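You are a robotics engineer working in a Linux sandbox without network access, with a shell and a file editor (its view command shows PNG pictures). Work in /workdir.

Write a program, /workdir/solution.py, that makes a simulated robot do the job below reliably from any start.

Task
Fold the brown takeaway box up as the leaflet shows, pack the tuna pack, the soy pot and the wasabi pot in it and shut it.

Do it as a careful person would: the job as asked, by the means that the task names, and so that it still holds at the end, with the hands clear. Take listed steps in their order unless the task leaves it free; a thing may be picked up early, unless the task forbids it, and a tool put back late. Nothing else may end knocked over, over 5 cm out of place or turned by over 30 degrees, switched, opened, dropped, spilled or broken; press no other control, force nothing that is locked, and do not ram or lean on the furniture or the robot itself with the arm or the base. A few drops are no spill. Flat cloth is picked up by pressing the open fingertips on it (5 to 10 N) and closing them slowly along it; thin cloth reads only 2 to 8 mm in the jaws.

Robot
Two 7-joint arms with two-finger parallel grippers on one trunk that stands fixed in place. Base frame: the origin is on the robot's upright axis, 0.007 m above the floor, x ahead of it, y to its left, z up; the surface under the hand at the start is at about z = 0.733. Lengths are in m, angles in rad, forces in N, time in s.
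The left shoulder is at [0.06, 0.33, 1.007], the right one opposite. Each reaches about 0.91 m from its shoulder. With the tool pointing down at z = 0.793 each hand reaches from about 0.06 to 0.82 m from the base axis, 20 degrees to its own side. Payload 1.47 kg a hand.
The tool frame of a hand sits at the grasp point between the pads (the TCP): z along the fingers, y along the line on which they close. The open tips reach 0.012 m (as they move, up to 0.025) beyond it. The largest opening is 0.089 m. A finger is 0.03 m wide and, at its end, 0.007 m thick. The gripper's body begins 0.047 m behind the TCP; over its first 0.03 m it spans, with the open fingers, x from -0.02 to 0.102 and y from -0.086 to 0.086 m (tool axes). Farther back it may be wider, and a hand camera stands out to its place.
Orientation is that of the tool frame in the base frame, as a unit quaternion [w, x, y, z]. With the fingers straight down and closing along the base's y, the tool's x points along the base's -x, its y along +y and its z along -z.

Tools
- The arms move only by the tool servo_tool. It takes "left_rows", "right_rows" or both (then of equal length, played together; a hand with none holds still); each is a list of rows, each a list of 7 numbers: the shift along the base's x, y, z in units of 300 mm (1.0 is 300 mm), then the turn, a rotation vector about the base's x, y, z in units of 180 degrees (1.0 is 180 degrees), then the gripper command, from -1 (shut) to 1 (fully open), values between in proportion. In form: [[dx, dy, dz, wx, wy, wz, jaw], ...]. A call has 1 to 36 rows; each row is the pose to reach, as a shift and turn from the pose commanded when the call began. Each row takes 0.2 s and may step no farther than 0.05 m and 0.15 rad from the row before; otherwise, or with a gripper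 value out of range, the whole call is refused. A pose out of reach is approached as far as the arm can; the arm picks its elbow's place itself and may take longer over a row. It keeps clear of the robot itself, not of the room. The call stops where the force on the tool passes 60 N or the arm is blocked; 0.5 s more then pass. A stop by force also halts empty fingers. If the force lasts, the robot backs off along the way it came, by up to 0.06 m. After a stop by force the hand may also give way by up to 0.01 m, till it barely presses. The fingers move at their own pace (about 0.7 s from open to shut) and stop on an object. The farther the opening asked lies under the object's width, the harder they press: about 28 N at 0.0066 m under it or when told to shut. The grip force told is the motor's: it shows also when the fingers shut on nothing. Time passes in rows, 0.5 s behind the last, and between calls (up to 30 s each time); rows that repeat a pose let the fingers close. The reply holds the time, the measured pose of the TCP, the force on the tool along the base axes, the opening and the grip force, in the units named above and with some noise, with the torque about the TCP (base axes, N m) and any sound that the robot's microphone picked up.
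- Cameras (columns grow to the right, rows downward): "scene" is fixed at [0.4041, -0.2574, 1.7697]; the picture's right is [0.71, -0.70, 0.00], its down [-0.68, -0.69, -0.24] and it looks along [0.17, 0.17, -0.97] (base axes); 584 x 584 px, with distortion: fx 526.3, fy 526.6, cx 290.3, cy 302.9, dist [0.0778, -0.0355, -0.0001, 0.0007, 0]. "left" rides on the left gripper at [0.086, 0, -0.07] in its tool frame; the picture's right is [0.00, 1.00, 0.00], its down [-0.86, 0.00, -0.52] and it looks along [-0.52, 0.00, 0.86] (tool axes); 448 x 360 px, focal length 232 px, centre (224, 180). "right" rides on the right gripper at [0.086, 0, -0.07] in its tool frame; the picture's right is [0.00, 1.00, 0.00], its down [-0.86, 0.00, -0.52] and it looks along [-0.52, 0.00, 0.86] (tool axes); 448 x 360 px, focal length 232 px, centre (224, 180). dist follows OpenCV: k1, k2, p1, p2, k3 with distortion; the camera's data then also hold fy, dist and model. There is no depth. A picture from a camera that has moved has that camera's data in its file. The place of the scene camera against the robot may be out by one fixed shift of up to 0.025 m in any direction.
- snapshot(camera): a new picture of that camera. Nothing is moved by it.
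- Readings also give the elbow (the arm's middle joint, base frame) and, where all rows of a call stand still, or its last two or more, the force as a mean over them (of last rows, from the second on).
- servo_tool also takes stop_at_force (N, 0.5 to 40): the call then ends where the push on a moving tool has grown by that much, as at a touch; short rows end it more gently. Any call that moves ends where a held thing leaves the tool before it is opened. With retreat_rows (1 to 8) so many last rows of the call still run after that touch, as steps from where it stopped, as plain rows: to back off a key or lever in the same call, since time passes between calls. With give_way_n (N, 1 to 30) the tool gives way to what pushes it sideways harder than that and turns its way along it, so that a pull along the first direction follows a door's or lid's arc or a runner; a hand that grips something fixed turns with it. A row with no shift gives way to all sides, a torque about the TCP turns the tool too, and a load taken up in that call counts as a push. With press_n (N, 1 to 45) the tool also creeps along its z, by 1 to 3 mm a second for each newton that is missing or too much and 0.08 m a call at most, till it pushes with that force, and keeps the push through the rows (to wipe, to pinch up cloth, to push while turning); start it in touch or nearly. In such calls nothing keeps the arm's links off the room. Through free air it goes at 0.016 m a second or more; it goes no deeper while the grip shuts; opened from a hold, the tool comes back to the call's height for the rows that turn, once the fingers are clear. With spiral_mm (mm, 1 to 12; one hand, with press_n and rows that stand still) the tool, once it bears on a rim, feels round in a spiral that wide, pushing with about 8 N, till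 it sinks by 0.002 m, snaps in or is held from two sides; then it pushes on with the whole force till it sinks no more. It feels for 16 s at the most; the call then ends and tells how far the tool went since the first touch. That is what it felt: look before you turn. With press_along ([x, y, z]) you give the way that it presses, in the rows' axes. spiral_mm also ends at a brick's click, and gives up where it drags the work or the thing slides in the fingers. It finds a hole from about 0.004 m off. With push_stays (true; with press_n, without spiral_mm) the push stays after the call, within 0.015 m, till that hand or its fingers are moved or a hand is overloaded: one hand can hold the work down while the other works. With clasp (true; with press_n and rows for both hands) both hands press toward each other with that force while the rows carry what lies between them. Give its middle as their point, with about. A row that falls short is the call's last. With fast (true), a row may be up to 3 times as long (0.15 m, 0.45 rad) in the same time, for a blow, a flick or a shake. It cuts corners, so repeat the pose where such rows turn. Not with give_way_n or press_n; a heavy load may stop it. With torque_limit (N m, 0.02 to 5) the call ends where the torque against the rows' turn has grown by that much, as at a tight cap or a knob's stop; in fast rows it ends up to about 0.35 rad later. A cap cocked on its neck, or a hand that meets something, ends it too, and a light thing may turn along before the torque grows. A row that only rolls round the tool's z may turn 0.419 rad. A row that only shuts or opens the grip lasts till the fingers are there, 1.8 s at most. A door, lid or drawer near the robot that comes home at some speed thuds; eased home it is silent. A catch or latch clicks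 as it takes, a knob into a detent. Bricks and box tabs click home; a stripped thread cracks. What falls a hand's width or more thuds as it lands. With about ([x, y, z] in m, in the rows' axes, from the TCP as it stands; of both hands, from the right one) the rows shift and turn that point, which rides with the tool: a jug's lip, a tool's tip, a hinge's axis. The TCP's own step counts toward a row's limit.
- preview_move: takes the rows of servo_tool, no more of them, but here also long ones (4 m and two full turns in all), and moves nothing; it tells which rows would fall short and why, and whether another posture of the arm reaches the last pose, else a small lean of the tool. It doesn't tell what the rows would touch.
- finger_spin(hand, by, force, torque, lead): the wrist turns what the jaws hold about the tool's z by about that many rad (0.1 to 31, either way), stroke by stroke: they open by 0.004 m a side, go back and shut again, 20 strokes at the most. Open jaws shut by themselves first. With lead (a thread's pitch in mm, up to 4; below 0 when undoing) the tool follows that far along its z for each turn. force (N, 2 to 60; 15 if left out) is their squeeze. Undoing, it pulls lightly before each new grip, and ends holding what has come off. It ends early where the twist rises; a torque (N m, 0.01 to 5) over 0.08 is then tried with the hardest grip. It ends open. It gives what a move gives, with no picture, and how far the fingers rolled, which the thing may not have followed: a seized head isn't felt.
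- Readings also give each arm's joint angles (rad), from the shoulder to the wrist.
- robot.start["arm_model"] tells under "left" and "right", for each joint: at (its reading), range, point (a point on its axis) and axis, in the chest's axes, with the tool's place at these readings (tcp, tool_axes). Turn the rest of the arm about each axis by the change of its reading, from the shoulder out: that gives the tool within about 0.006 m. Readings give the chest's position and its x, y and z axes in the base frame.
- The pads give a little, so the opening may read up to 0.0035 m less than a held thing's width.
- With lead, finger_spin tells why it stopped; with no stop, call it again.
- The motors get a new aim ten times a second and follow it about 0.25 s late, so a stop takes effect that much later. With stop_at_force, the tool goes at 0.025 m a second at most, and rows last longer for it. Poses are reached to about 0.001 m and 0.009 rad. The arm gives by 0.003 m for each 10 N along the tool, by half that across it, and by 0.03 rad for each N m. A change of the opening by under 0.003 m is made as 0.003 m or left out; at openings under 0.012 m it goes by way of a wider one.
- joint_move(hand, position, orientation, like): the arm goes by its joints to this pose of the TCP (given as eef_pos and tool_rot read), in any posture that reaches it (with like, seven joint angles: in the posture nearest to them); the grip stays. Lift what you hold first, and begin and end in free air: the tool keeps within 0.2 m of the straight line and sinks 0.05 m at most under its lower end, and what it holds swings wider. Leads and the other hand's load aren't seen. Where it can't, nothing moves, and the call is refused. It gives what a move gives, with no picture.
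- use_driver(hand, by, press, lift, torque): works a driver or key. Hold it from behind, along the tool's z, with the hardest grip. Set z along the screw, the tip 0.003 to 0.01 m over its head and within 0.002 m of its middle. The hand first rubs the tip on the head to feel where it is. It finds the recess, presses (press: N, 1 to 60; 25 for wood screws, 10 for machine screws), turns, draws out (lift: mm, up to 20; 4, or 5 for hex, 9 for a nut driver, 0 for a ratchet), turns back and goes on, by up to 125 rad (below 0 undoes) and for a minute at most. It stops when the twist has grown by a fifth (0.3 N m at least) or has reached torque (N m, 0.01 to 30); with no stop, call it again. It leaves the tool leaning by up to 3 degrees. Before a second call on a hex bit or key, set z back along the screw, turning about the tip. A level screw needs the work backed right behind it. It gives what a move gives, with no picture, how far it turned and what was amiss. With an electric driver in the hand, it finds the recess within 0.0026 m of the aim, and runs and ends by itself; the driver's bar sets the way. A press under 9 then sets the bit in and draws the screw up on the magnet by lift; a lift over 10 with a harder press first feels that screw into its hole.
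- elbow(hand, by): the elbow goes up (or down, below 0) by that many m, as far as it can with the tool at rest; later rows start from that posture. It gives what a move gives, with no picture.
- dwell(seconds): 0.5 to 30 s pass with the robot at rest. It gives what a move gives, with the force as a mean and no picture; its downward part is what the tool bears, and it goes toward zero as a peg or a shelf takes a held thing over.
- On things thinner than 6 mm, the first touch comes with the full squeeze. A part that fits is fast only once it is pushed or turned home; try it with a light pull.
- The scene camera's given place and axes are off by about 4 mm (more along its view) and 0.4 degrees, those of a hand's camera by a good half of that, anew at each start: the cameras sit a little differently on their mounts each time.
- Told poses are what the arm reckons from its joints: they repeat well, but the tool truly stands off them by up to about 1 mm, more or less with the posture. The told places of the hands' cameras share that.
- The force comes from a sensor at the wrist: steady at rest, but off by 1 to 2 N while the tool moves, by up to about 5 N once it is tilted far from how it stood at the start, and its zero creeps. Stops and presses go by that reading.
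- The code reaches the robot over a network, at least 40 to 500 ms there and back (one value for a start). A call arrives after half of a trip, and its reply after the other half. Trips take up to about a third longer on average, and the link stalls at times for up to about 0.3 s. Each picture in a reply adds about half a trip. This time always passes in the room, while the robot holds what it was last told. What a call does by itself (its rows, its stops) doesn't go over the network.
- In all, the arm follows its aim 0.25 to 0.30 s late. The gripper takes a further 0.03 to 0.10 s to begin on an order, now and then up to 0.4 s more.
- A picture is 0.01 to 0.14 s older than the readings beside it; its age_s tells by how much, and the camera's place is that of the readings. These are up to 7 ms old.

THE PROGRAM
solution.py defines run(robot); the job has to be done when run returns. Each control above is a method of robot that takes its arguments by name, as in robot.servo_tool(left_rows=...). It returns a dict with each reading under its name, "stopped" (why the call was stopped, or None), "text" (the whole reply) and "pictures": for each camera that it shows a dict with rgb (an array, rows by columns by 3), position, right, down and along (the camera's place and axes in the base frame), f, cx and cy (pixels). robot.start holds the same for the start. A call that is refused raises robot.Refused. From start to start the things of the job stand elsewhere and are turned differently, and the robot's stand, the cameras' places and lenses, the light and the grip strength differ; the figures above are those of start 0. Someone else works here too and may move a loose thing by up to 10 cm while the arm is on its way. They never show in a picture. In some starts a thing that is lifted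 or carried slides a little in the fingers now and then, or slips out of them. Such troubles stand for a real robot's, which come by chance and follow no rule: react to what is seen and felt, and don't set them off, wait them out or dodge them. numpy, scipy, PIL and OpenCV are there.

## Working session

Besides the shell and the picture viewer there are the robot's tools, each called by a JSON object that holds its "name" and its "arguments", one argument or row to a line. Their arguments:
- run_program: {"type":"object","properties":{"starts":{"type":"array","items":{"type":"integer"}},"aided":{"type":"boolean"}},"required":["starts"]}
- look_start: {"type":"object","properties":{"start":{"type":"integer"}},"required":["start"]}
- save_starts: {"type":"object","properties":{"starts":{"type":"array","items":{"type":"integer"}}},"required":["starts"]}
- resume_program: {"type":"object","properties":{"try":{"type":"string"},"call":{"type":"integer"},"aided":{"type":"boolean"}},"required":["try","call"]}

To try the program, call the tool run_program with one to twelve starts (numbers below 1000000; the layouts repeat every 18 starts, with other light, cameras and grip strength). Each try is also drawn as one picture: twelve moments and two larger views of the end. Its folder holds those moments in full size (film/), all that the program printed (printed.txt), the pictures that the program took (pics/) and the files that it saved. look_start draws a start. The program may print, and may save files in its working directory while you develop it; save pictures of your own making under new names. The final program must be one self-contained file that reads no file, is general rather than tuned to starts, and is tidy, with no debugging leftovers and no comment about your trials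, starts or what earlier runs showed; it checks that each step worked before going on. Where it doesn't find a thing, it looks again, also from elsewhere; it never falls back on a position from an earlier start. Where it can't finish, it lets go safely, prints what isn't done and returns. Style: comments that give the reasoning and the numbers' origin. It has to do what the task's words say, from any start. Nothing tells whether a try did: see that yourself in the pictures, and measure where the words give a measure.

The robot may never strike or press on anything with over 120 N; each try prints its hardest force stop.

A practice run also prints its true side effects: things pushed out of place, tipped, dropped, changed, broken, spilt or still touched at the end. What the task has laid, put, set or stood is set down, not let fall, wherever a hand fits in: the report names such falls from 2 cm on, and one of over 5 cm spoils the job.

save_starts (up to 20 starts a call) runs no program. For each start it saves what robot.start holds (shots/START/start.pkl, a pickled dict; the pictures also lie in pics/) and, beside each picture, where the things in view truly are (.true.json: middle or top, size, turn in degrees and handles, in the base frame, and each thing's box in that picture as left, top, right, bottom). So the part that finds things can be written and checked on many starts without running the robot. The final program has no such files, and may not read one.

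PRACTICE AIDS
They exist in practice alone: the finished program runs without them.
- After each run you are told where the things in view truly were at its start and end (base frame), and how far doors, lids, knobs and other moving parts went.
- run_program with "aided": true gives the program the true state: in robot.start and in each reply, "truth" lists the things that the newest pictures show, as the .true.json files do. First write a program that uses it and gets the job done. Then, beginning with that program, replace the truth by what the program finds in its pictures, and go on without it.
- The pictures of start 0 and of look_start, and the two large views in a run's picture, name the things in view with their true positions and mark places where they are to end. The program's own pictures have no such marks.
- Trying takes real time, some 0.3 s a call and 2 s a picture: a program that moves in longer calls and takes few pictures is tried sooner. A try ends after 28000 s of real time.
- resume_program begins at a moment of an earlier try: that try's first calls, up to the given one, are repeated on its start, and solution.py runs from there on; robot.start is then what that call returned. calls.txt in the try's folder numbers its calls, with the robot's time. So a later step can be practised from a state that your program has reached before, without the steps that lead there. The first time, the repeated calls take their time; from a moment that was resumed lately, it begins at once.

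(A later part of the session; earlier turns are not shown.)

```bash
cd /workdir && cat src/c_arms.py
```

```text
# -------------------------------------------------------------------------------------- arms

FINGER_WIDE, FINGER_THICK = 0.015, 0.007    # half a finger's width; its thickness at the tip
STIFFNESS = 1700                            # N/m by which an arm gives way, at its stiffest
SHOULDER = {"left": np.array([0.06, 0.33, 1.007]), "right": np.array([0.06, -0.33, 1.007])}


def within_reach(hand, pose):
    """Leans a hand about its fingertips toward its shoulder, as far as it takes to get there.
    By the arm's model the wrist lies 0.247 behind the TCP and 0.076 aside, and at most 0.649 from
    the shoulder; the last 0.012 of that are left unused, for a straight arm moves badly."""
    axis = np.cross(pose.R[:, 2], pose.p - SHOULDER[hand])
    for angle in np.arange(0, 25, 0.25):
        leant = pose.swung(pose.tips(), axis, angle)
        x, y, z = (leant.p - SHOULDER[hand]) @ leant.R
        if np.hypot(z - 0.247, np.hypot(x, y) - 0.076) < 0.637:
            break
    return leant


def turn_between(a, b):
    return Rotation.from_matrix(b.R @ a.R.T).as_rotvec()


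def between(a, b, t):
    turn = Rotation.from_rotvec(turn_between(a, b) * t).as_matrix()
    return Pose(a.p + (b.p - a.p) * t, turn @ a.R, a.w + (b.w - a.w) * t)


def straight_rows(start, end, step, turn):
    """Rows that take both hands from one pair of poses to the next in short enough steps."""
    count = max(max(np.linalg.norm(end[h].p - start[h].p) / step,
                    np.linalg.norm(turn_between(start[h], end[h])) / turn) for h in HANDS)
    count = max(1, int(np.ceil(count)))
    return [{h: between(start[h], end[h], (i + 1) / count) for h in HANDS} for i in range(count)]


class Arms:
    """Moves the hands through poses, and keeps track of where they are aimed and what they feel."""

    def __init__(self, robot):
        self.robot, self.reply = robot, robot.start
        self.aim = {hand: self.measured(hand) for hand in HANDS}
        self.told = dict(self.aim)      # what the robot counts rows from; a stop resets it
        self.zero = {hand: np.zeros(3) for hand in HANDS}
        self.clicks = 0

    def measured(self, hand):
        w, x, y, z = self.reply[hand + "_tool_rot"]
        return Pose(np.array(self.reply[hand + "_eef_pos"]), Rotation.from_quat([x, y, z, w]).as_matrix(),
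                    self.reply[hand + "_opening"])

    def force(self, hand):
        return np.array(self.reply[hand + "_ft_force"]) - self.zero[hand]

    def tare(self, hand):
        """The force reading drifts by up to 5 N with the hand's tilt, so it is zeroed in free air."""
        reading = np.array(self.reply[hand + "_ft_force"])
        if np.linalg.norm(reading) > 15:
            raise Trouble(f"the {hand} hand bears on something where it should be free")
        self.zero[hand] = reading

    def relaxed(self, hand):
        """Where the hand truly is, without the push that its aim adds."""
        return self.measured(hand).opened(self.aim[hand].w)

    def move(self, ways, step=0.04, turn=0.13, rest=0.0, touch=None):
        """Takes each hand in `ways` through its poses, leg by leg together, and rests there for
        some seconds. A hand without poses keeps its aim, and so its push. With `touch` (N) the
        move ends at a touch, and tells whether there was one."""
        moving = list(ways)
        ways = {h: [way] if isinstance(way, Pose) else list(way) for h, way in {**self.aim, **ways}.items()}
        rows = [self.aim]
        for leg in range(max(map(len, ways.values()))):
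            end = {hand: within_reach(hand, way[min(leg, len(way) - 1)]) for hand, way in ways.items()}
            rows += straight_rows(rows[-1], end, step, turn)
        rows = rows[1:] + rows[-1:] * round(rest / 0.2)
        while rows:
            rows = straight_rows(self.told, rows[0], 0.049, 0.149) + rows[1:]
            done, stopped = self.play(rows[:36], touch)
            if "as much as was asked" in stopped:
                self.aim.update({hand: self.told[hand] for hand in moving})
                return True
            if stopped and "held thing" not in stopped:     # the steps check their grips themselves
                self.aim = dict(self.told)
                raise Trouble(stopped)
            rows = rows[done:]
            if stopped:     # the stop has taken all push away: it is built up again first
                rows = [self.aim] * 3 + rows
        return False

    def play(self, rows, touch):
        """One call of the servo tool; gives how many rows ran and why it stopped."""
        arguments = {"stop_at_force": touch} if touch else {}
        for hand, told in self.told.items():
            arguments[hand + "_rows"] = [
                np.r_[(row[hand].p - told.p) / 0.3, turn_between(told, row[hand]) / np.pi,
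                      np.clip(row[hand].w / 0.0445 - 1, -1, 1)].tolist() for row in rows]
        self.reply = self.robot.servo_tool(**arguments)
        text, stopped = self.reply["text"], self.reply["stopped"] or ""
        self.clicks += sum(line.count("click") for line in text.splitlines() if line.startswith("heard"))
        short = "".join(re.findall(r".*out of reach.*", text))
        row = re.search(r"row (\d+)", stopped + short)
        done = int(row.group(1)) if row else len(rows)
        self.aim = dict(rows[done - 1])
        self.told = {hand: self.relaxed(hand) if stopped or hand + " hand" in short else self.aim[hand]
                     for hand in HANDS}
        return done, stopped + short

    def go(self, hand, way, **how):
        return self.move({hand: way}, **how)

    def rise(self, hand, by, **how):
        self.go(hand, self.relaxed(hand).shifted(by * Z), **how)

    def grip(self, hand, w):
        """Sets the opening, and gives the one that the fingers reach."""
        self.go(hand, self.aim[hand].opened(w), rest=0.8)
        return self.measured(hand).w

    def squeeze(self, hand, force):
        """Squeezes for a moment harder than a plain grip does, and gives the opening afterwards.
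        The only tool that sets the squeeze also rolls the wrist; the least roll is asked and undone."""
        self.reply = self.robot.finger_spin(hand=hand, by=-0.1, force=force)
        self.told = {either: self.measured(either) for either in HANDS}
        return self.grip(hand, 0)

    def push(self, forces):
        """Aims hands that are in touch so much deeper that they push with these forces."""
        for _ in range(2):
            self.move({hand: self.aim[hand].shifted((wanted + self.force(hand)) / STIFFNESS)
                       for hand, wanted in forces.items()}, step=0.005, rest=0.4)

    def touch_down(self, hand, pose, above=0.015):
        """Lowers the hand onto what should be at this pose; gives how much higher it was met."""
        self.go(hand, pose.shifted(above * Z), rest=0.4)
        self.tare(hand)
        while self.go(hand, pose.shifted(-max(0.01, 0.8 * above) * Z), step=0.0015, touch=2):
            height = self.measured(hand).p[2] - pose.p[2]
            # The force is unsteady in motion; a true touch still shows at rest, a little deeper.
            self.go(hand, pose.shifted((height - 0.0012) * Z), rest=0.2)
            if self.force(hand)[2] > 1:
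                return height
        raise Trouble(f"the {hand} hand met nothing where it was to touch down")

    def press(self, hand, pose, force=20, above=0.015):
        self.touch_down(hand, pose, above)
        self.push({hand: -force * Z})

    def unwind(self, hand, pose):
        """Goes to a pose in the plain posture, elbow up and no twist in the arm, from which all
        the later moves stay inside the joints' ranges."""
        pose, side = within_reach(hand, pose), 1 if hand == "right" else -1
        dx, dy, _ = pose.p - SHOULDER[hand]
        heading = np.arctan2(dy, dx)
        roll = wrap(np.arctan2(pose.R[1, 0], pose.R[0, 0]) - heading, 2 * np.pi)
        self.reply = self.robot.joint_move(
            hand=hand, position=pose.p.tolist(),
            orientation=np.roll(Rotation.from_matrix(pose.R).as_quat(), 1).tolist(),
            like=np.array([side * heading, 0.2, 0, 1.9, 0, 1.0, -side * roll]).tolist())
        self.aim[hand] = self.told[hand] = self.relaxed(hand)
        if self.reply["stopped"]:
            raise Trouble(self.reply["stopped"])
```

```bash
cd /workdir && cat src/d_job.py
```

```text
# --------------------------------------------------------------------------------------- job

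TABLE_GUESS = 0.74          # the table's height as told, till it has been seen and touched
CAMERA_ON_HAND = np.array([0.086, 0, -0.07])
TIP_GIVE = 0.0007           # how far the fingertips give before a touch is felt
TRAY_FLOOR = 0.004
GRIP_HEIGHT = 0.0065        # fingertips this high clear the tray's rim, and their joints the next pot
SURVEY_EYES = {"left": np.array([0.58, 0.17, 0]), "right": np.array([0.56, -0.3, 0])}

# How the hands stand at the box. The left one works from the front and the right one from the
# lid's end, leaning apart so that both fit over it.
LEFT_HOLDING = leaning(Y, 45, -Y)
LEFT_FOLDING = leaning(Y, 22, X)
LEFT_UPRIGHT = leaning(Y, 0, X)
RIGHT_HOLDING = leaning(-Y, 20, -Y)
RIGHT_FOLDING = leaning(-Y, 10, -Y)
RIGHT_UPRIGHT = leaning(-Y, 0, -Y)

# Where the goods go: a finger's room between them, and clear of where the wings and the flap come down.
SPOTS = {TUNA: (-0.034, -0.003), SOY: (0.036, -0.035), WASABI: (0.036, 0.029)}


def looking_down(eye, heading):
    """The pose that puts a hand's camera at a point, on the given side of the hand; the lean
    takes up most of the camera's slant."""
    camera = rot(Z, heading) @ X
    R = leaning(-camera, 20, camera)
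    return Pose(eye - R @ CAMERA_ON_HAND, R, 0.0)


class Job:
    def __init__(self, robot):
        self.robot, self.arms = robot, Arms(robot)
        self.mounts = {camera: np.zeros(6) for camera in MOUNT_PLAY}
        self.box = Box(dict.fromkeys(PANELS, 0.0), x=0.55, y=-0.1, z=TABLE_GUESS, yaw=0.0, scale=1.0)
        self.creases = {}       # crease: the angle it should rest at, and how far that may be out
        self.cameras = HANDS    # the scene camera is too far out to measure with till it is calibrated
        self.grey = None        # the table's colour in the left hand's camera
        self.front = None       # the table's front edge
        self.tray_y = None      # how far the tray reaches toward the box
        self.goods = {}         # where each of the goods was last seen

    def at(self, point, R, w=0.0, spot=(0, 0)):
        """A pose of the fingertips, given in the box's axes."""
        return tips_at(self.box.point(point), self.box.axes() @ R, w, spot)

    def way(self, direction):
        return self.box.axes() @ direction

    def over(self, place, height):
        return np.array([*place[:2], self.box["z"] + height])

    # ---------------------------------------------------------------------------- looking

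    def look(self, cameras):
        return [View(camera, self.robot.snapshot(camera=camera)["pictures"][camera], self.mounts)
                for camera in cameras]

    def overlooking(self, height, left_heading, right_heading):
        return {"left": looking_down(self.box.point([0, 0.13, height]), left_heading),
                "right": looking_down(self.box.point([0, -0.26, height]), right_heading)}

    def expect(self, angle, play, *creases):
        """Notes where creases should rest now, for the next look to start from."""
        self.creases.update(dict.fromkeys(creases, (angle, play)))
        self.box.update(dict.fromkeys(creases, angle))

    def locate(self, strict=True):
        """Finds the box anew, also after someone has moved it. If `strict`, that ends the step,
        for the hands then stand at the wrong places."""
        views, was = self.look(self.cameras), Box(self.box)
        self.box.update({name: angle for name, (angle, _) in self.creases.items()})
        dev.keep(self, views)  #DEV
        play = {"x": 0.02, "y": 0.02, "yaw": 5, **{name: p for name, (_, p) in self.creases.items()}}
        search_box(self.box, views, 0.12, 30)
        search_box(self.box, views, 0.04, 10)
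        fitting = fit_box(self.box, views, play)
        dev.located(self, fitting)  #DEV
        if fitting < WELL_SEEN:
            self.box.update(was)
            raise Trouble("the box cannot be made out")
        if strict and self.box.apart(was):
            raise Trouble("the box is not where it was")
        return views

    def on_table(self, points):
        """Whether points lie behind the table's front edge, which is known to about 0.01."""
        return points[..., 0] > self.front[0] + self.front[1] * points[..., 1] + 0.01

    def shows_at(self, views, name, angle):
        """Whether there is card where a panel would be at another angle. Only lines of sight that
        should end on the bare table count, for the room's floor may be as warm in colour as card."""
        places = Box(self.box, **{name: angle}).edges()[0][EDGE_PANEL == list(PANELS).index(name)]
        places = 0.7 * places + 0.3 * places.mean(axis=0)
        for view in views:      # each for itself, since an arm may hide the place from the others
            eye = view.eye()
            ends = eye + (places - eye) * (self.box["z"] - eye[2]) / np.minimum(places[:, 2:] - eye[2], -1e-6)
            blur = CARD / 2 + 2 * view.pixel_size(places)[:, None]      # so far card shows beyond its model
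            covered = [self.box.covers(eye, places + blur * way) for way in (X, -X, Y, -Y)]
            bare = self.on_table(ends) & ~np.any(covered, axis=0)
            excess = view.sample(view.warmth, places[None])[0] - grey_warmth(view)
            dev.say("    shows", name, view.camera, np.nansum(np.sign(excess[bare] - 0.25)))  #DEV
            if np.nansum(np.sign(excess[bare] - 0.25)) > 12:
                return True
        return False

    def folded(self, angle, play, name, before=None):
        """Looks whether a panel that was to come to this angle has truly left its place."""
        before = before or self.box[name]
        self.expect(angle, play, name)
        if self.shows_at(self.locate(), name, before):
            self.expect(before, 15, name)
            return False
        return True

    def survey(self):
        """Finds the blank, the goods and the table's edge, and from them the place to work at."""
        for shift in ([0, 0, 0], [-0.1, 0.08, 0], [0.06, -0.1, 0]):
            poses = {hand: looking_down(self.over(eye + shift, 0.43), 0) for hand, eye in SURVEY_EYES.items()}
            for hand in HANDS:
                self.arms.unwind(hand, poses[hand])
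            self.arms.move(poses, rest=0.6)
            views, blank = self.look(CAMERAS), Box(self.box)
            search_box(blank, views[:2], 0.3, 180)
            fitting = fit_box(blank, views[:2], {"x": 0.02, "y": 0.02, "z": 0.02, "yaw": 5})
            if fitting >= WELL_SEEN:
                break
        else:
            raise Trouble("the flat box is not to be seen")
        self.box.update(blank, yaw=wrap(blank["yaw"]))
        dev.located(self, fitting)  #DEV
        self.align_scene(views[2:])
        self.front = table_front(views, self.box["z"])
        self.grey = table_grey(views[0])
        self.note_goods(views[0], SURVEY_EYES["left"], 0.3)
        # The goods lie in a row on a tray that reaches about 0.085 m to either side of them and
        # 0.055 m beyond.
        ends = [(self.goods.get(name) or self.seek(name)).middle for name in (TUNA, WASABI)]
        row = unit(ends[1] - ends[0])
        self.tray_y = min(end[1] for end in ends) - 0.055 * abs(row[1]) - 0.085 * abs(row[0])
        dev.say("front", np.array(self.front), "tray", self.tray_y)  #DEV

    def align_scene(self, views):
        """Takes out the scene camera's fixed shift roughly, by where it shows the blank."""
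        seen = Box(self.box)
        search_box(seen, views, 0.04, 0)
        self.mounts["scene"][:3] += views[0].axes @ (self.box.middle() - seen.middle())

    def calibrate(self):
        """Seen from two heights and two sides, the flat blank shows how the cameras truly sit."""
        if self.box.apart(self.work_place(), 2):
            self.place_blank()
        views = []
        for stand in ((0.3, -45, 0), (0.2, 10, 60), (0.2, -100, -90)):
            self.arms.move(self.overlooking(*stand), rest=0.6)
            views += self.look(CAMERAS)
            self.check_unmoved(views[-3:])
        dev.keep(self, views)  #DEV
        self.align_scene(views[2::3])
        fit_box(self.box, views, {"x": 0.02, "y": 0.02, "z": 0.0005, "yaw": 5, "scale": 0.02}, calibrate=True)
        self.cameras = CAMERAS
        dev.located(self, 0)  #DEV
        dev.say(self.box["scale"], {k: np.round(v * 1000, 1) for k, v in self.mounts.items()})  #DEV

    def check_unmoved(self, views):
        """A quick look whether someone has moved the blank while the arms were on their way."""
        seen = Box(self.box)
        search_box(seen, views, 0.12, 30)
        if seen.apart(self.box):
            self.box.update(seen)
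            raise Trouble("the box is not where it was")

    # --------------------------------------------------------------------- the work place

    def work_place(self):
        """The box as it should stand: square to the robot, and as near to where both arms are at
        ease as the tray, the table's edge and the leaflets behind allow. The flat blank needs more
        room, also for the right arm to get between it and the trunk."""
        x, to_tray, to_edge = (0.465, 0.125, 0.105) if self.box["front"] > 80 else (0.5, 0.23, 0.135)
        y = min(-0.145, self.tray_y - to_tray)
        edge = self.front[0] + self.front[1] * y
        return Box(self.box, x=np.clip(x, edge + to_edge, edge + 0.255), y=y, yaw=0.0)

    def place_blank(self):
        """Slides the blank square to the robot and clear of the tray, where both arms reach it.
        A fingertip in each of two opposite notches cages it, however slippery it is."""
        arms, box = self.arms, self.box
        start, goal = (np.array([b["x"], b["y"], b["yaw"]]) for b in (box, self.work_place()))
        # For each hand: the notch, a spot on the card beside it, the way out of it, the tool's axes.
        notches = {"left": ([-0.0855, 0.163, 0], [-0.09, 0.115, CARD], [-0.007, 0.004, 0], leaning(-X, 0, -Y)),
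                   "right": ([0.115, -0.163, 0], [0.11, -0.115, CARD], [0.014, -0.008, 0], leaning(-X, 14, -Y))}
        spots = {"left": (0, -FINGER_THICK), "right": (0, FINGER_THICK)}
        cards = {hand: self.at(card, R, 0, spots[hand]) for hand, (_, card, _, R) in notches.items()}
        arms.move({hand: card.shifted(0.05 * Z) for hand, card in cards.items()}, rest=0.4)
        self.check_unmoved(self.look(CAMERAS))
        heights = {hand: arms.touch_down(hand, card, 0.02) for hand, card in cards.items()}
        dev.log("touch", "both", np.array(list(heights.values())) * 1000)  #DEV
        ways = {}
        for hand, (notch, _, out, R) in notches.items():
            # The tips are rounded, and ride up on the card unless they bear on the table.
            seated = self.at(notch, R, 0, spots[hand]).shifted((heights[hand] - 0.0015) * Z)
            beside = seated.shifted(self.way(out))
            # Skimming over the card, they pass lower than the tray's rim and cannot land on it.
            ways[hand] = [cards[hand].shifted((heights[hand] + 0.0025) * Z)] * 3
            ways[hand] += [beside.shifted((CARD + 0.004) * Z)] * 2 + [beside] * 2 + [seated]
        arms.move(ways, step=0.007, rest=0.4)
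        dev.log("caged", "both")  #DEV
        if any(arms.measured(hand).p[2] > arms.aim[hand].p[2] + 0.0055 for hand in HANDS):
            raise Trouble("a finger did not get down into its notch")
        box["z"] += heights["left"] + TIP_GIVE
        ways = {hand: [] for hand in HANDS}
        for t in np.linspace(0, 1, 9)[1:]:
            x, y, yaw = start + (goal - start) * t
            # The front corners are drawn back from the tray first, and then kept off it.
            over = y + 0.2 * cosd(yaw) + 0.1 * abs(sind(yaw)) - (self.tray_y - 0.02)
            y -= max(over, 0) * min(1, 3 * t)
            for hand in HANDS:
                turned = arms.aim[hand].swung(box.middle(), Z, yaw - start[2])
                ways[hand].append(turned.shifted([x - start[0], y - start[1], 0]))
        arms.move(ways, step=0.012, rest=0.4)
        dev.log("dragged", "both")  #DEV
        arms.move({hand: arms.relaxed(hand).shifted(0.01 * Z) for hand in HANDS}, step=0.008)
        box.update(self.work_place())
        arms.move(self.overlooking(0.3, -45, 0), rest=0.6)
        self.locate()

    def draw_box(self, grip):
        """The left hand, which has the box by a wall, slides it to the work place."""
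        goal = self.work_place()
        shift = goal.middle() - self.box.middle()
        self.arms.move({"left": grip.swung(self.box.middle(), Z, -self.box["yaw"]).shifted(shift),
                        "right": self.arms.aim["right"].shifted(shift)}, step=0.012, rest=0.4)
        self.box.update(goal)

    def fetch_box(self):
        """Brings back an open box that has strayed from the work place, if it offers a hold."""
        if self.box["near side"] < 8:
            self.place_blank()
        elif self.box["near side"] > 60 and self.box["lid"] < 45:
            down, up = (self.at([-SIDE_X, 0.02, z], leaning(Y, 20, -Y), 0.04) for z in (0.03, 0.12))
            self.arms.go("left", [up, up, down], step=0.02)
            self.draw_box(self.pinch("left", "near side"))
            self.arms.grip("left", 0.04)
            self.arms.rise("left", 0.1)
            self.locate()
```

```bash
cd /workdir && cat src/e_fold.py
```

```text
    # ---------------------------------------------------------------------------- folding

    def hold(self, hand, x, y, R, w=0.0, force=20):
        """Pins the card to the table with the lowest part of the fingertips."""
        spot = -np.sign(np.round(R[2, :2], 2)) * [0.011, w / 2 + FINGER_THICK]
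        self.arms.press(hand, self.at([x, y, CARD], R, w, spot), force)

    def pinch(self, hand, name, thick=CARD):
        """Shuts the jaws on card, and gives the hand's pose."""
        if not 0.001 < self.arms.grip(hand, 0) - (thick - CARD) < 0.006:
            raise Trouble(f"the jaws did not close on the {name}")
        return self.arms.aim[hand]

    def peel_blank(self):
        """Nothing gets under flat card. So the near side is pinned while a pad, pushing on the far
        edge, lifts the rest of the blank by friction: that creases the near side enough to leave
        its edge in the air."""
        arms, push = self.arms, 12
        pinning, pad = rot(Z, 30) @ LEFT_HOLDING, leaning(X, 3.5, -Y)
        edge = self.at([SIDE_X + WALL + 0.005, 0, 0], pad, 0.08, (0, -0.04))
        arms.move({"left": self.at([-0.108, 0, 0.1], pinning), "right": edge.shifted(0.07 * Z)})
        self.hold("left", -0.111, 0.006, pinning)
        arms.touch_down("right", edge, 0.006)
        across = self.way(X)
        arms.go("right", arms.aim["right"].shifted(-0.007 * across), step=0.004, rest=0.2)
        pinned = arms.aim["left"]
        arms.push({"right": -push * across - 2 * Z, "left": 0.6 * push * across - 22 * Z})
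        dev.log("peel push", "both")  #DEV
        radius = 2 * SIDE_X + WALL - (arms.measured("right").p - arms.aim["right"].p) @ across
        crease = arms.aim["right"].shifted(-radius * across)
        way = [arms.aim["right"].shifted(z * Z) for z in (0.002, 0.005, 0.01)]
        for angle in (15, 30, 44):
            way += [crease.shifted(radius * raised(across, a)) for a in (angle - 7, angle)]
            arms.go("right", way, step=0.015)
            way, felt = [], arms.force("right") @ raised(across, angle)
            dev.log(f"peel {angle}", "right")  #DEV
            if felt < 1:        # the edge has slipped off the pad
                break
            radius -= (push - felt) / STIFFNESS
        arms.go("right", crease.shifted(radius * raised(across, angle)), rest=2)
        arms.go("right", [crease.shifted(radius * raised(across, angle * k)) for k in (0.8, 0.6, 0.4)], step=0.03)
        arms.move({"right": arms.aim["right"].shifted(0.025 * across), "left": pinned}, step=0.008, rest=0.2)
        arms.rise("left", 0.03, step=0.01)
        arms.move({"left": self.at([-0.1, 0.02, 0.08], pinning),
                   "right": self.at([0.05, -0.2, 0.14], RIGHT_UPRIGHT)})
        self.expect(12, 10, "near side")

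    def bend(self, crease, outward, depth, camera, start, peak, w=0.0, slow=0):
        """The right hand gets under a panel's raised edge and pushes the panel over to `peak`
        degrees, creeping over the last `slow` ones: with the pad of its outer finger if `w` opens
        it, else with the shut fingers."""
        R = leaning(outward, 15, camera)
        spot = (0, np.sign(R[:, 1] @ outward) * (w / 2 if w else -FINGER_THICK))
        floor = 0.0015 if w else 0.0035     # of the pushing edge, when the fingers skim the table
        lever = depth - 0.012               # hands and box give about 1 mm a newton, the crease takes 5 N

        def at(out, z):
            return self.at([*crease, z] + outward * out, R, w, spot)

        def pushing(angle):
            return at(lever * cosd(angle) + CARD / 2 * sind(angle),
                      max(floor, lever * sind(angle) + CARD / 2 * (1 - cosd(angle))))

        arms = self.arms
        arms.go("right", [at(depth + 0.015, depth + 0.015), at(depth + 0.012, floor + 0.012)], rest=0.4)
        arms.tare("right")
        way = [at(depth + 0.008, floor)] + [pushing(a) for a in range(start, 81, 10)]
        arms.go("right", way, step=0.005, rest=0.2)
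        dev.log("bend 80", "both")  #DEV
        if np.linalg.norm(arms.force("right")) > 12:    # going on would crush the card
            raise Trouble("the fingers are caught on a panel's edge")
        angles = [*np.linspace(80, peak - slow, 9), *range(peak - slow + 2, peak + 1, 2)]
        arms.go("right", [pushing(a) for a in angles], step=0.008, rest=0.4)
        for _ in range(2):      # makes up for the arm's give; a crease takes its set in some seconds
            missing = np.clip(pushing(peak).p - arms.measured("right").p, -0.006, 0.006)
            arms.go("right", arms.aim["right"].shifted(missing), step=0.003, rest=0.4 if w else 2)
        dev.log("bend peak", "both")  #DEV
        if np.linalg.norm(arms.force("right")) < 1.2:
            raise Trouble("a panel slipped from the fingers")
        way = [pushing(a) for a in np.linspace(peak, 60, 5)] + [at(0.025 + w / 2, depth + 0.02)]
        arms.go("right", way, step=0.015)
        dev.log("bend rest")  #DEV

    def stand_side(self, side):
        """Bends a side whose edge is in the air till it stands by itself. From about 135 degrees
        on its ears meet the flat walls and are levered outward; they jam if that goes fast."""
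        name, ears = SIDE_NAME[side] + " side", [f"{SIDE_NAME[side]} {end} ear" for end in ("front", "back")]
        self.hold("left", -side * 0.04, -0.004, LEFT_HOLDING, force=26)
        self.locate()
        if self.box[name] < 4:
            raise Trouble(f"the {name} still lies flat")
        # Only a pad is sharp enough to get under a low edge; only shut fingers are stiff enough to go on.
        if self.box[name] < 35:     # on a higher edge the other finger would come down
            self.bend((side * SIDE_X, -0.02), side * X, WALL, -Y, 0, 90, w=0.04)
            self.expect(55, 25, name)
        self.bend((side * SIDE_X, -0.02), side * X, WALL, -Y, 20, 156, slow=22)
        self.arms.move({
            "left": [self.arms.relaxed("left").shifted(0.03 * Z), self.at([0, 0.05, 0.1], LEFT_HOLDING, 0.05)],
            "right": [self.at(p, RIGHT_UPRIGHT) for p in ([side * 0.12, -0.12, 0.1], [0.08, -0.16, 0.12])]})
        self.expect(-15, 15, *ears)
        if not self.folded(87, 6, name, before=17):
            raise Trouble(f"the {name} did not come up")

    def fold_near_side(self):
        """The first fold; once this side stands, the jaws have a hold on the blank."""
        if self.box["near side"] < 8:
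            self.peel_blank()
        self.arms.move({"left": self.at([0.04, 0, 0.05], LEFT_HOLDING),
                        "right": self.at([-0.13, -0.16, 0.1], RIGHT_UPRIGHT)})
        self.stand_side(NEAR)

    def swing(self, hand, path, angle):
        """One hand has the near side in its jaws and swings the blank up along `path` against a
        panel that the other pins, which leaves that panel with its edge in the air."""
        arms, other = self.arms, HANDS[hand == "left"]
        grip = self.pinch(hand, "near side")
        arms.go(hand, [path(grip, a) for a in np.linspace(0, angle, 10)], rest=2)
        dev.log("swing", "both")  #DEV
        arms.go(hand, [path(grip, a) for a in np.linspace(angle, 0.45 * angle, 4)])
        arms.move({hand: [path(grip, a) for a in np.linspace(0.45 * angle, 0, 5)],
                   other: [arms.relaxed(other).shifted(z * Z) for z in np.linspace(0, 0.035, 5)]})
        arms.grip(hand, 0.04)
        dev.log("swung")  #DEV

    def crease_far_side(self):
        """The right hand pins the far side while the left one swings the floor up against it."""
        arms = self.arms
        jaws = rot(Y, -15) @ leaning(Y, 30, -Y)
        arms.go("left", self.at([-0.105, 0.055, 0.08], jaws, 0.05))
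        arms.go("right", self.at([0.108, -0.05, 0.06], RIGHT_HOLDING))
        self.hold("right", 0.108, -0.05, RIGHT_HOLDING)
        arms.go("left", self.at([-0.093, 0.03, 0.025], jaws, 0.04))
        near, far = (self.box.point([side * SIDE_X, 0, CARD / 2]) for side in (NEAR, FAR))
        axis = self.way(Y)

        def path(grip, angle):      # the hand turns less than the floor, to stay off the other one
            return grip.swung(near, axis, 0.4 * angle).shifted(far + rot(axis, angle) @ (near - far) - near)

        self.swing("left", path, 50)
        self.expect(20, 10, "far side")
        self.expect(78, 8, "near side")
        arms.go("left", self.at([-0.105, 0.055, 0.08], jaws, 0.04))

    def fold_far_side(self):
        """Stands the far side up, after creasing it if its edge is too low for a pad to get under."""
        if self.box["far side"] < 8:
            self.crease_far_side()
        self.arms.move({"left": self.at([-0.04, 0.02, 0.09], LEFT_HOLDING),
                        "right": self.at([0.14, -0.12, 0.11], RIGHT_UPRIGHT)})
        self.stand_side(FAR)
        self.expect(81, 8, "far side")

    def fold_ear(self, hand, side, end, R, start=-65, peak=140):
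        """Sweeps an ear round its upright crease with shut fingers. Standing the side up leaves
        it splayed by up to 40 degrees, and the fingers must come down well outside it."""
        arms, name = self.arms, f"{SIDE_NAME[side]} {'front' if end > 0 else 'back'} ear"
        half_x, half_y = np.abs(R[:2, :2]) @ [FINGER_WIDE, FINGER_THICK]

        def pushing(angle):     # the fingers' nearest corner lies on the ear, 42 mm from its crease
            x = 0.091 - 0.042 * sind(angle) + half_x * np.clip(2 * cosd(angle), -1, 1)
            y = EAR_Y + 0.042 * cosd(angle) + (half_y + CARD / 2) * np.clip(2 * sind(angle), -1, 1)
            return self.at([side * x, end * y, 0.03], R)

        arms.tare(hand)
        arms.go(hand, [pushing(start).shifted(0.05 * Z)] * 2 + [pushing(start)], rest=0.2)
        dev.log("ear start", hand)  #DEV
        if arms.force(hand)[2] > 4:
            raise Trouble(f"the fingers came down on the {name}")
        arms.tare(hand)
        arms.go(hand, [pushing(a) for a in np.linspace(start, peak, 16)], step=0.01, rest=4)
        dev.log("ear peak", hand)  #DEV
        # Bent this far, an ear pushes the fingers inward; a side that has tipped instead pushes them out.
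        if arms.force(hand) @ self.way(side * X) > 1.3:
            raise Trouble(f"the {name} is caught")
        way = [pushing(a) for a in np.linspace(peak, 70, 5)]
        arms.go(hand, way + [way[-1].shifted(0.05 * Z)], step=0.02)
        dev.log("ear rest")  #DEV
        if not self.folded(0.6 * peak, 8, name):
            raise Trouble(f"the {name} did not fold in")

    def fold_back_ears(self):
        """The left hand pins the floor, with open jaws so that it cannot turn; the right one folds."""
        arms = self.arms
        arms.go("left", self.at([0, 0.05, 0.1], LEFT_HOLDING, 0.06))
        self.hold("left", 0, 0.048, LEFT_HOLDING, 0.06)
        arms.go("right", self.at([0.13, -0.2, 0.12], RIGHT_FOLDING))
        self.locate()
        for side in (FAR, NEAR):
            self.fold_ear("right", side, -1, RIGHT_FOLDING)
        arms.rise("left", 0.04)
        arms.go("left", self.at([0, 0.13, 0.1], LEFT_HOLDING, 0.06))

    def hold_floor(self):
        """The right hand pins the floor from the lid's end, unless it does so already."""
        arms = self.arms
        if arms.force("right")[2] < 10:
            arms.move({"left": self.at([0.02, 0.19, 0.12], LEFT_FOLDING),
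                       "right": self.at([0, -0.04, 0.09], RIGHT_HOLDING, 0.06)})
            self.hold("right", 0, -0.05, RIGHT_HOLDING, 0.06)
            self.locate()

    def fold_front_ears(self):
        """As for the back ears, with the hands' parts exchanged."""
        self.hold_floor()
        for side in (FAR, NEAR):
            self.fold_ear("left", side, 1, LEFT_FOLDING)
        self.arms.rise("right", 0.04)

    def crease_front(self):
        """The left hand pins the front wall while the right one swings the floor up against it."""
        arms = self.arms
        arms.move({"left": self.at([-0.02, 0.15, 0.1], LEFT_HOLDING),
                   "right": [self.at([x, -0.07, 0.09], RIGHT_HOLDING, 0.05) for x in (0, -0.09)]})
        self.locate()
        self.hold("left", -0.02, 0.143, LEFT_HOLDING)
        arms.go("right", self.at([-SIDE_X, -0.05, 0.025], RIGHT_HOLDING, 0.05))
        crease, axis = self.box.point([0, END_Y, CARD / 2]), self.way(-X)
        self.swing("right", lambda grip, angle: grip.swung(crease, axis, angle), 38)
        self.expect(12, 6, "front")
        arms.go("right", self.at([-0.09, -0.07, 0.09], RIGHT_HOLDING, 0.05))
        self.hold_floor()
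        if self.box["front"] < 4:
            raise Trouble("the front wall still lies flat")

    def right_sides(self):
        """A worn crease stays wherever it is left within some degrees, and the sides have been
        pulled outward since; the front wall only locks over upright ones."""
        self.hold_floor()
        for side in (FAR, NEAR):
            def at(out, z):
                return self.at([side * (SIDE_X + CARD / 2 + FINGER_WIDE + out), 0.04, z], leaning(Y, 30, X))

            self.arms.go("left", [at(0.025, 0.085), at(0.025, 0.03)])
            self.arms.go("left", at(-0.003, 0.03), step=0.008, rest=2)
            dev.log("nudge", "left")  #DEV
            self.arms.go("left", [at(0.01, 0.03), at(0.01, 0.085)], step=0.02)
        self.expect(87, 5, "near side", "far side")
        self.arms.go("left", self.at([0, 0.2, 0.12], LEFT_FOLDING))
        self.locate()

    def raise_front(self):
        """Lifts the front wall and folds its upper part in over the ears."""
        R = leaning(Y, 15, X)

        def at(out, z):
            return self.at([0, END_Y + out, z], R, 0, (0, FINGER_THICK))

        def pushing(angle):
            lever = np.interp(angle, [20, 60], [0.1, 0.092])
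            return at(lever * cosd(angle) + CARD / 2 * sind(angle),
                      max(0.005, lever * sind(angle) + CARD / 2 * (1 - cosd(angle))))

        arms = self.arms
        self.hold_floor()
        arms.go("left", [at(0.12, 0.1), at(0.12, 0.008)])
        arms.go("left", [pushing(a) for a in range(0, 91, 10)], step=0.008)
        dev.log("front 90", "left")  #DEV
        over = [at(-0.044 * sind(a) + CARD / 2 * cosd(a), 0.0535 + 0.04 * cosd(a)) for a in (23, 35, 53, 65)]
        # Pressed down close behind the wall's top, the first of its two creases takes a set too,
        # which later holds the tabs down. The ears have to be pressed level for that.
        flat = [at(-0.03, 0.064), at(-0.022, 0.058), at(-0.021, 0.053), at(-0.021, 0.045)]
        arms.go("left", over, step=0.005)
        dev.log("over", "left")  #DEV
        arms.go("left", flat, step=0.004, rest=0.4)
        for _ in range(5):      # makes up for the arm's give where the creases are stiff
            high = np.clip(arms.measured("left").p[2] - at(0, RIM + 0.001).p[2], 0, 0.002)
            arms.go("left", arms.aim["left"].shifted(-2 * high * Z), step=0.002, rest=0.6)
        dev.log("flat", "left")  #DEV
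        arms.go("left", [at(-0.025, 0.07), at(0, 0.09), at(0.07, 0.09)], step=0.015)
        dev.log("rest")  #DEV
        self.expect(50, 15, "front", "top")
        self.expect(5, 20, "inner")

    def roll_inner_wall(self):
        """The open jaws roll the inner wall down over the ears and squeeze it home."""
        def outer_pad(out, z, lean, w):
            return self.at([0, END_Y + CARD / 2 + out, z], leaning(Y, lean, X), w, (0, -w / 2))

        arms = self.arms
        self.hold_floor()
        arms.go("left", [outer_pad(0.1, 0.07, 52, 0.055), outer_pad(0.085, 0.04, 52, 0.055)])
        roll = [(0.03, 0.04, 52, 0.055), (0.002, 0.04, 52, 0.055), (0.001, 0.04, 25, 0.05),
                (0.001, 0.038, 0, 0.045), (0.001, 0.025, 0, 0.037), (0.001, 0.013, 0, 0.028)]
        arms.go("left", [outer_pad(*pose) for pose in roll], step=0.008, turn=0.1)
        dev.log("roll", "left")  #DEV
        arms.go("left", outer_pad(0, 0.009, 0, 0.02), rest=0.4)
        dev.log("squeeze", "left")  #DEV
        arms.go("left", outer_pad(-0.007, 0.009, 0, 0), rest=0.4)
        dev.log("squeeze", "left", arms.reply["left_finger_force"])  #DEV
        arms.rise("right", 0.02)
        dev.log("free", "left")  #DEV
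        for force in [45] + [60] * 5:       # its tabs scrape over the floor, a little farther each time
            if arms.measured("left").w > 0.012:
                arms.squeeze("left", force)
                dev.log(f"squeeze {force}", "left")  #DEV
        home = arms.measured("left").w <= 0.012
        arms.grip("left", 0.03 if home else 0.045)
        arms.rise("left", 0.07)
        self.expect(90, 5, "front", "top", "inner")
        if self.shows_at(self.look(["left"]), "front", 50):
            self.expect(50, 15, "front", "top", "inner")
            raise Trouble("the front wall sprang open again")
        if not home:
            raise Trouble("the inner wall would not go home")

    def press_front(self, pose, force):
        """Presses on the front wall's top. The arm yields a little sideways, and takes the box along."""
        self.arms.press("left", pose, force, 0.012)
        self.box.slide(self.arms.measured("left").p - pose.p)

    def lock_front(self):
        """With the inner wall down, pressing on the top drives its two tabs home, each with a click."""
        self.roll_inner_wall()
        for force in (40, 50):
            self.press_front(self.at([0, 0.087, RIM], LEFT_UPRIGHT), force)
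            dev.log("seat", "left")  #DEV
            self.arms.rise("left", 0.03)
            if self.arms.clicks >= 2:
                break
        else:
            raise Trouble("the tabs did not click into their slots")
        self.expect(90, 1, "front", "near side", "far side", "near front ear", "far front ear")
        self.expect(93, 3, "top")
        self.expect(87, 3, "inner")

    def grip_front(self):
        """The left hand takes the box by its front wall, unless it has it already."""
        if self.arms.aim["left"].w > 0 or self.arms.measured("left").w < 2 * CARD:
            self.arms.go("left", [self.at([0, 0.088, z], LEFT_UPRIGHT, 0.04) for z in (0.08, 0.08, 0.08, 0.014)])
        return self.pinch("left", "front wall", 3 * CARD)

    def bring_box_near(self):
        """With the front wall up there is room to draw the box to where the left hand reaches its lid."""
        arms = self.arms
        grip = self.grip_front()
        arms.rise("right", 0.06)
        arms.go("right", self.at([0, -0.2, 0.14], RIGHT_FOLDING))
        self.draw_box(grip)
        self.locate()

    def refold_back_ears(self):
        """Now that the sides no longer yield, the back ears can be bent far enough to clear the back wall."""
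        self.grip_front()
        for side in (FAR, NEAR):
            self.fold_ear("right", side, -1, RIGHT_FOLDING, 55, 150)

    def crease_lid(self):
        """The left hand tips the box on to its front edge, which lifts the lid off the table. The
        right one twists the wings, then takes the flap, raises the back wall by it and twists it."""
        arms, grip, tip = self.arms, self.grip_front(), 35
        across, foot = self.way(X), self.box.point([0, END_Y + CARD / 2, 0])
        hinge, sag = np.array([0, -END_Y, CARD / 2]), self.box["back"] - 2

        def tipped(pose, angle=tip):
            return pose.swung(foot, -across, angle)

        def on_lid(x, out, w, slant=0, rise=sag):
            along = raised(-Y, rise)
            return self.at(hinge + x * X + out * along, frame(-along * cosd(slant) - X * sind(slant), X), w)

        def on_flap(rise, fold):
            crease = self.box.point(hinge + (WALL + LID) * raised(-Y, rise))
            return on_lid(0, 0.235, 0, rise=rise).swung(crease, -across, fold)

        def twist_wing(side, slant, peak):
            arms.go("right", [tipped(on_lid(side * 0.108, out, 0.07, slant)) for out in (0.29, 0.186)], step=0.03)
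            self.pinch("right", SIDE_NAME[side] + " wing")
            wing, crease = on_lid(side * 0.108, 0.186, 0, slant), self.box.point(hinge + side * WING_X * X)
            axis = side * self.way(raised(-Y, sag))
            twist = [tipped(wing.swung(crease, axis, a)) for a in np.linspace(0, peak, 9)]
            arms.go("right", twist, rest=2)
            dev.log("wing twist", "right")  #DEV
            arms.go("right", twist[:3:-1])
            arms.grip("right", 0.03)
            arms.go("right", arms.aim["right"].shifted(0.105 * self.way(raised(-Y, tip + sag))))

        angles = np.linspace(tip, 0, 8)
        arms.go("right", [self.at([-0.05, -0.12, 0.18], RIGHT_FOLDING), tipped(on_lid(0.11, 0.31, 0.07))])
        try:
            arms.go("left", [tipped(grip, a) for a in angles[::-1]])
            twist_wing(FAR, 0, 60)
            twist_wing(NEAR, -20, 104)      # no farther than it will be tucked, so that it stays springy
            arms.go("right", [tipped(on_lid(0, out, 0.07)) for out in (0.29, 0.235)], step=0.03)
            self.pinch("right", "flap")
        except Trouble:     # the tipped box must not be let go in the air
            arms.grip("right", 0.07)
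            arms.go("right", arms.aim["right"].shifted(-0.1 * arms.aim["right"].R[:, 2]))
            arms.go("left", [tipped(grip, a) for a in angles])
            raise
        # The box is set down again while the lid stays in the air, held by its flap.
        flap = [tipped(on_flap(np.interp(a, [0, tip], [tip, sag + 2]), -4), a) for a in angles]
        arms.move({"left": [tipped(grip, a) for a in angles], "right": flap}, step=0.02)
        arms.go("right", [on_flap(a, -4) for a in np.linspace(tip, 93, 8)], step=0.03, rest=4)
        dev.log("back up", "right")  #DEV
        arms.go("right", [on_flap(a, 0) for a in np.linspace(93, 25, 8)], step=0.03)
        twist = [on_flap(25, a) for a in np.linspace(0, 60, 7)]
        arms.go("right", twist, step=0.025, rest=2)
        kept = arms.measured("right").w > 0.001
        arms.go("right", twist[:2:-1])
        arms.grip("right", 0.05)
        arms.go("right", arms.aim["right"].shifted(-0.06 * arms.aim["right"].R[:, 2]))
        arms.grip("left", 0.04)
        arms.move({"left": self.at([0, 0.1, 0.14], LEFT_UPRIGHT, 0.04),
                   "right": self.at([0.1, -0.36, 0.22], RIGHT_UPRIGHT)})
        dev.log("lid creased")  #DEV
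        self.expect(25, 10, "back")
        self.expect(-2, 3, "lid")
        self.expect(30, 8, "far wing", "flap")
        self.expect(54, 8, "near wing")
        self.locate()
        if not kept or self.box["back"] < 8:
            raise Trouble("the flap slipped out of the jaws")

    def fold_wing_and_flap(self):
        """With the lid pinned to the table, the far wing is bent till it rests a few degrees past
        square and so passes inside the rim unaided. The flap is left short of square, and springy."""
        arms = self.arms
        arms.go("left", [self.at([0, -0.05, 0.14], LEFT_HOLDING), self.at([-0.02, -0.19, 0.11], LEFT_HOLDING)])
        self.hold("left", -0.02, -0.182, LEFT_HOLDING)
        dev.log("lid held", "left")  #DEV
        self.bend((WING_X, -0.255), X, TUCK, -Y, 0, 165)
        arms.go("right", self.at([0.1, -0.38, 0.09], RIGHT_UPRIGHT))
        self.bend((0, -(END_Y + WALL + LID)), -Y, TUCK, X, 0, 128)
        arms.go("right", arms.aim["right"].shifted(0.15 * Z - 0.05 * self.way(Y)))
        arms.rise("left", 0.15, step=0.02)
        arms.go("left", self.at([0, 0.1, 0.18], LEFT_HOLDING))
        arms.unwind("right", self.at([0, -0.38, 0.26], RIGHT_FOLDING))
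        self.expect(75, 6, "flap")
        if not self.folded(96, 6, "far wing"):
            raise Trouble("the far wing did not fold")
```

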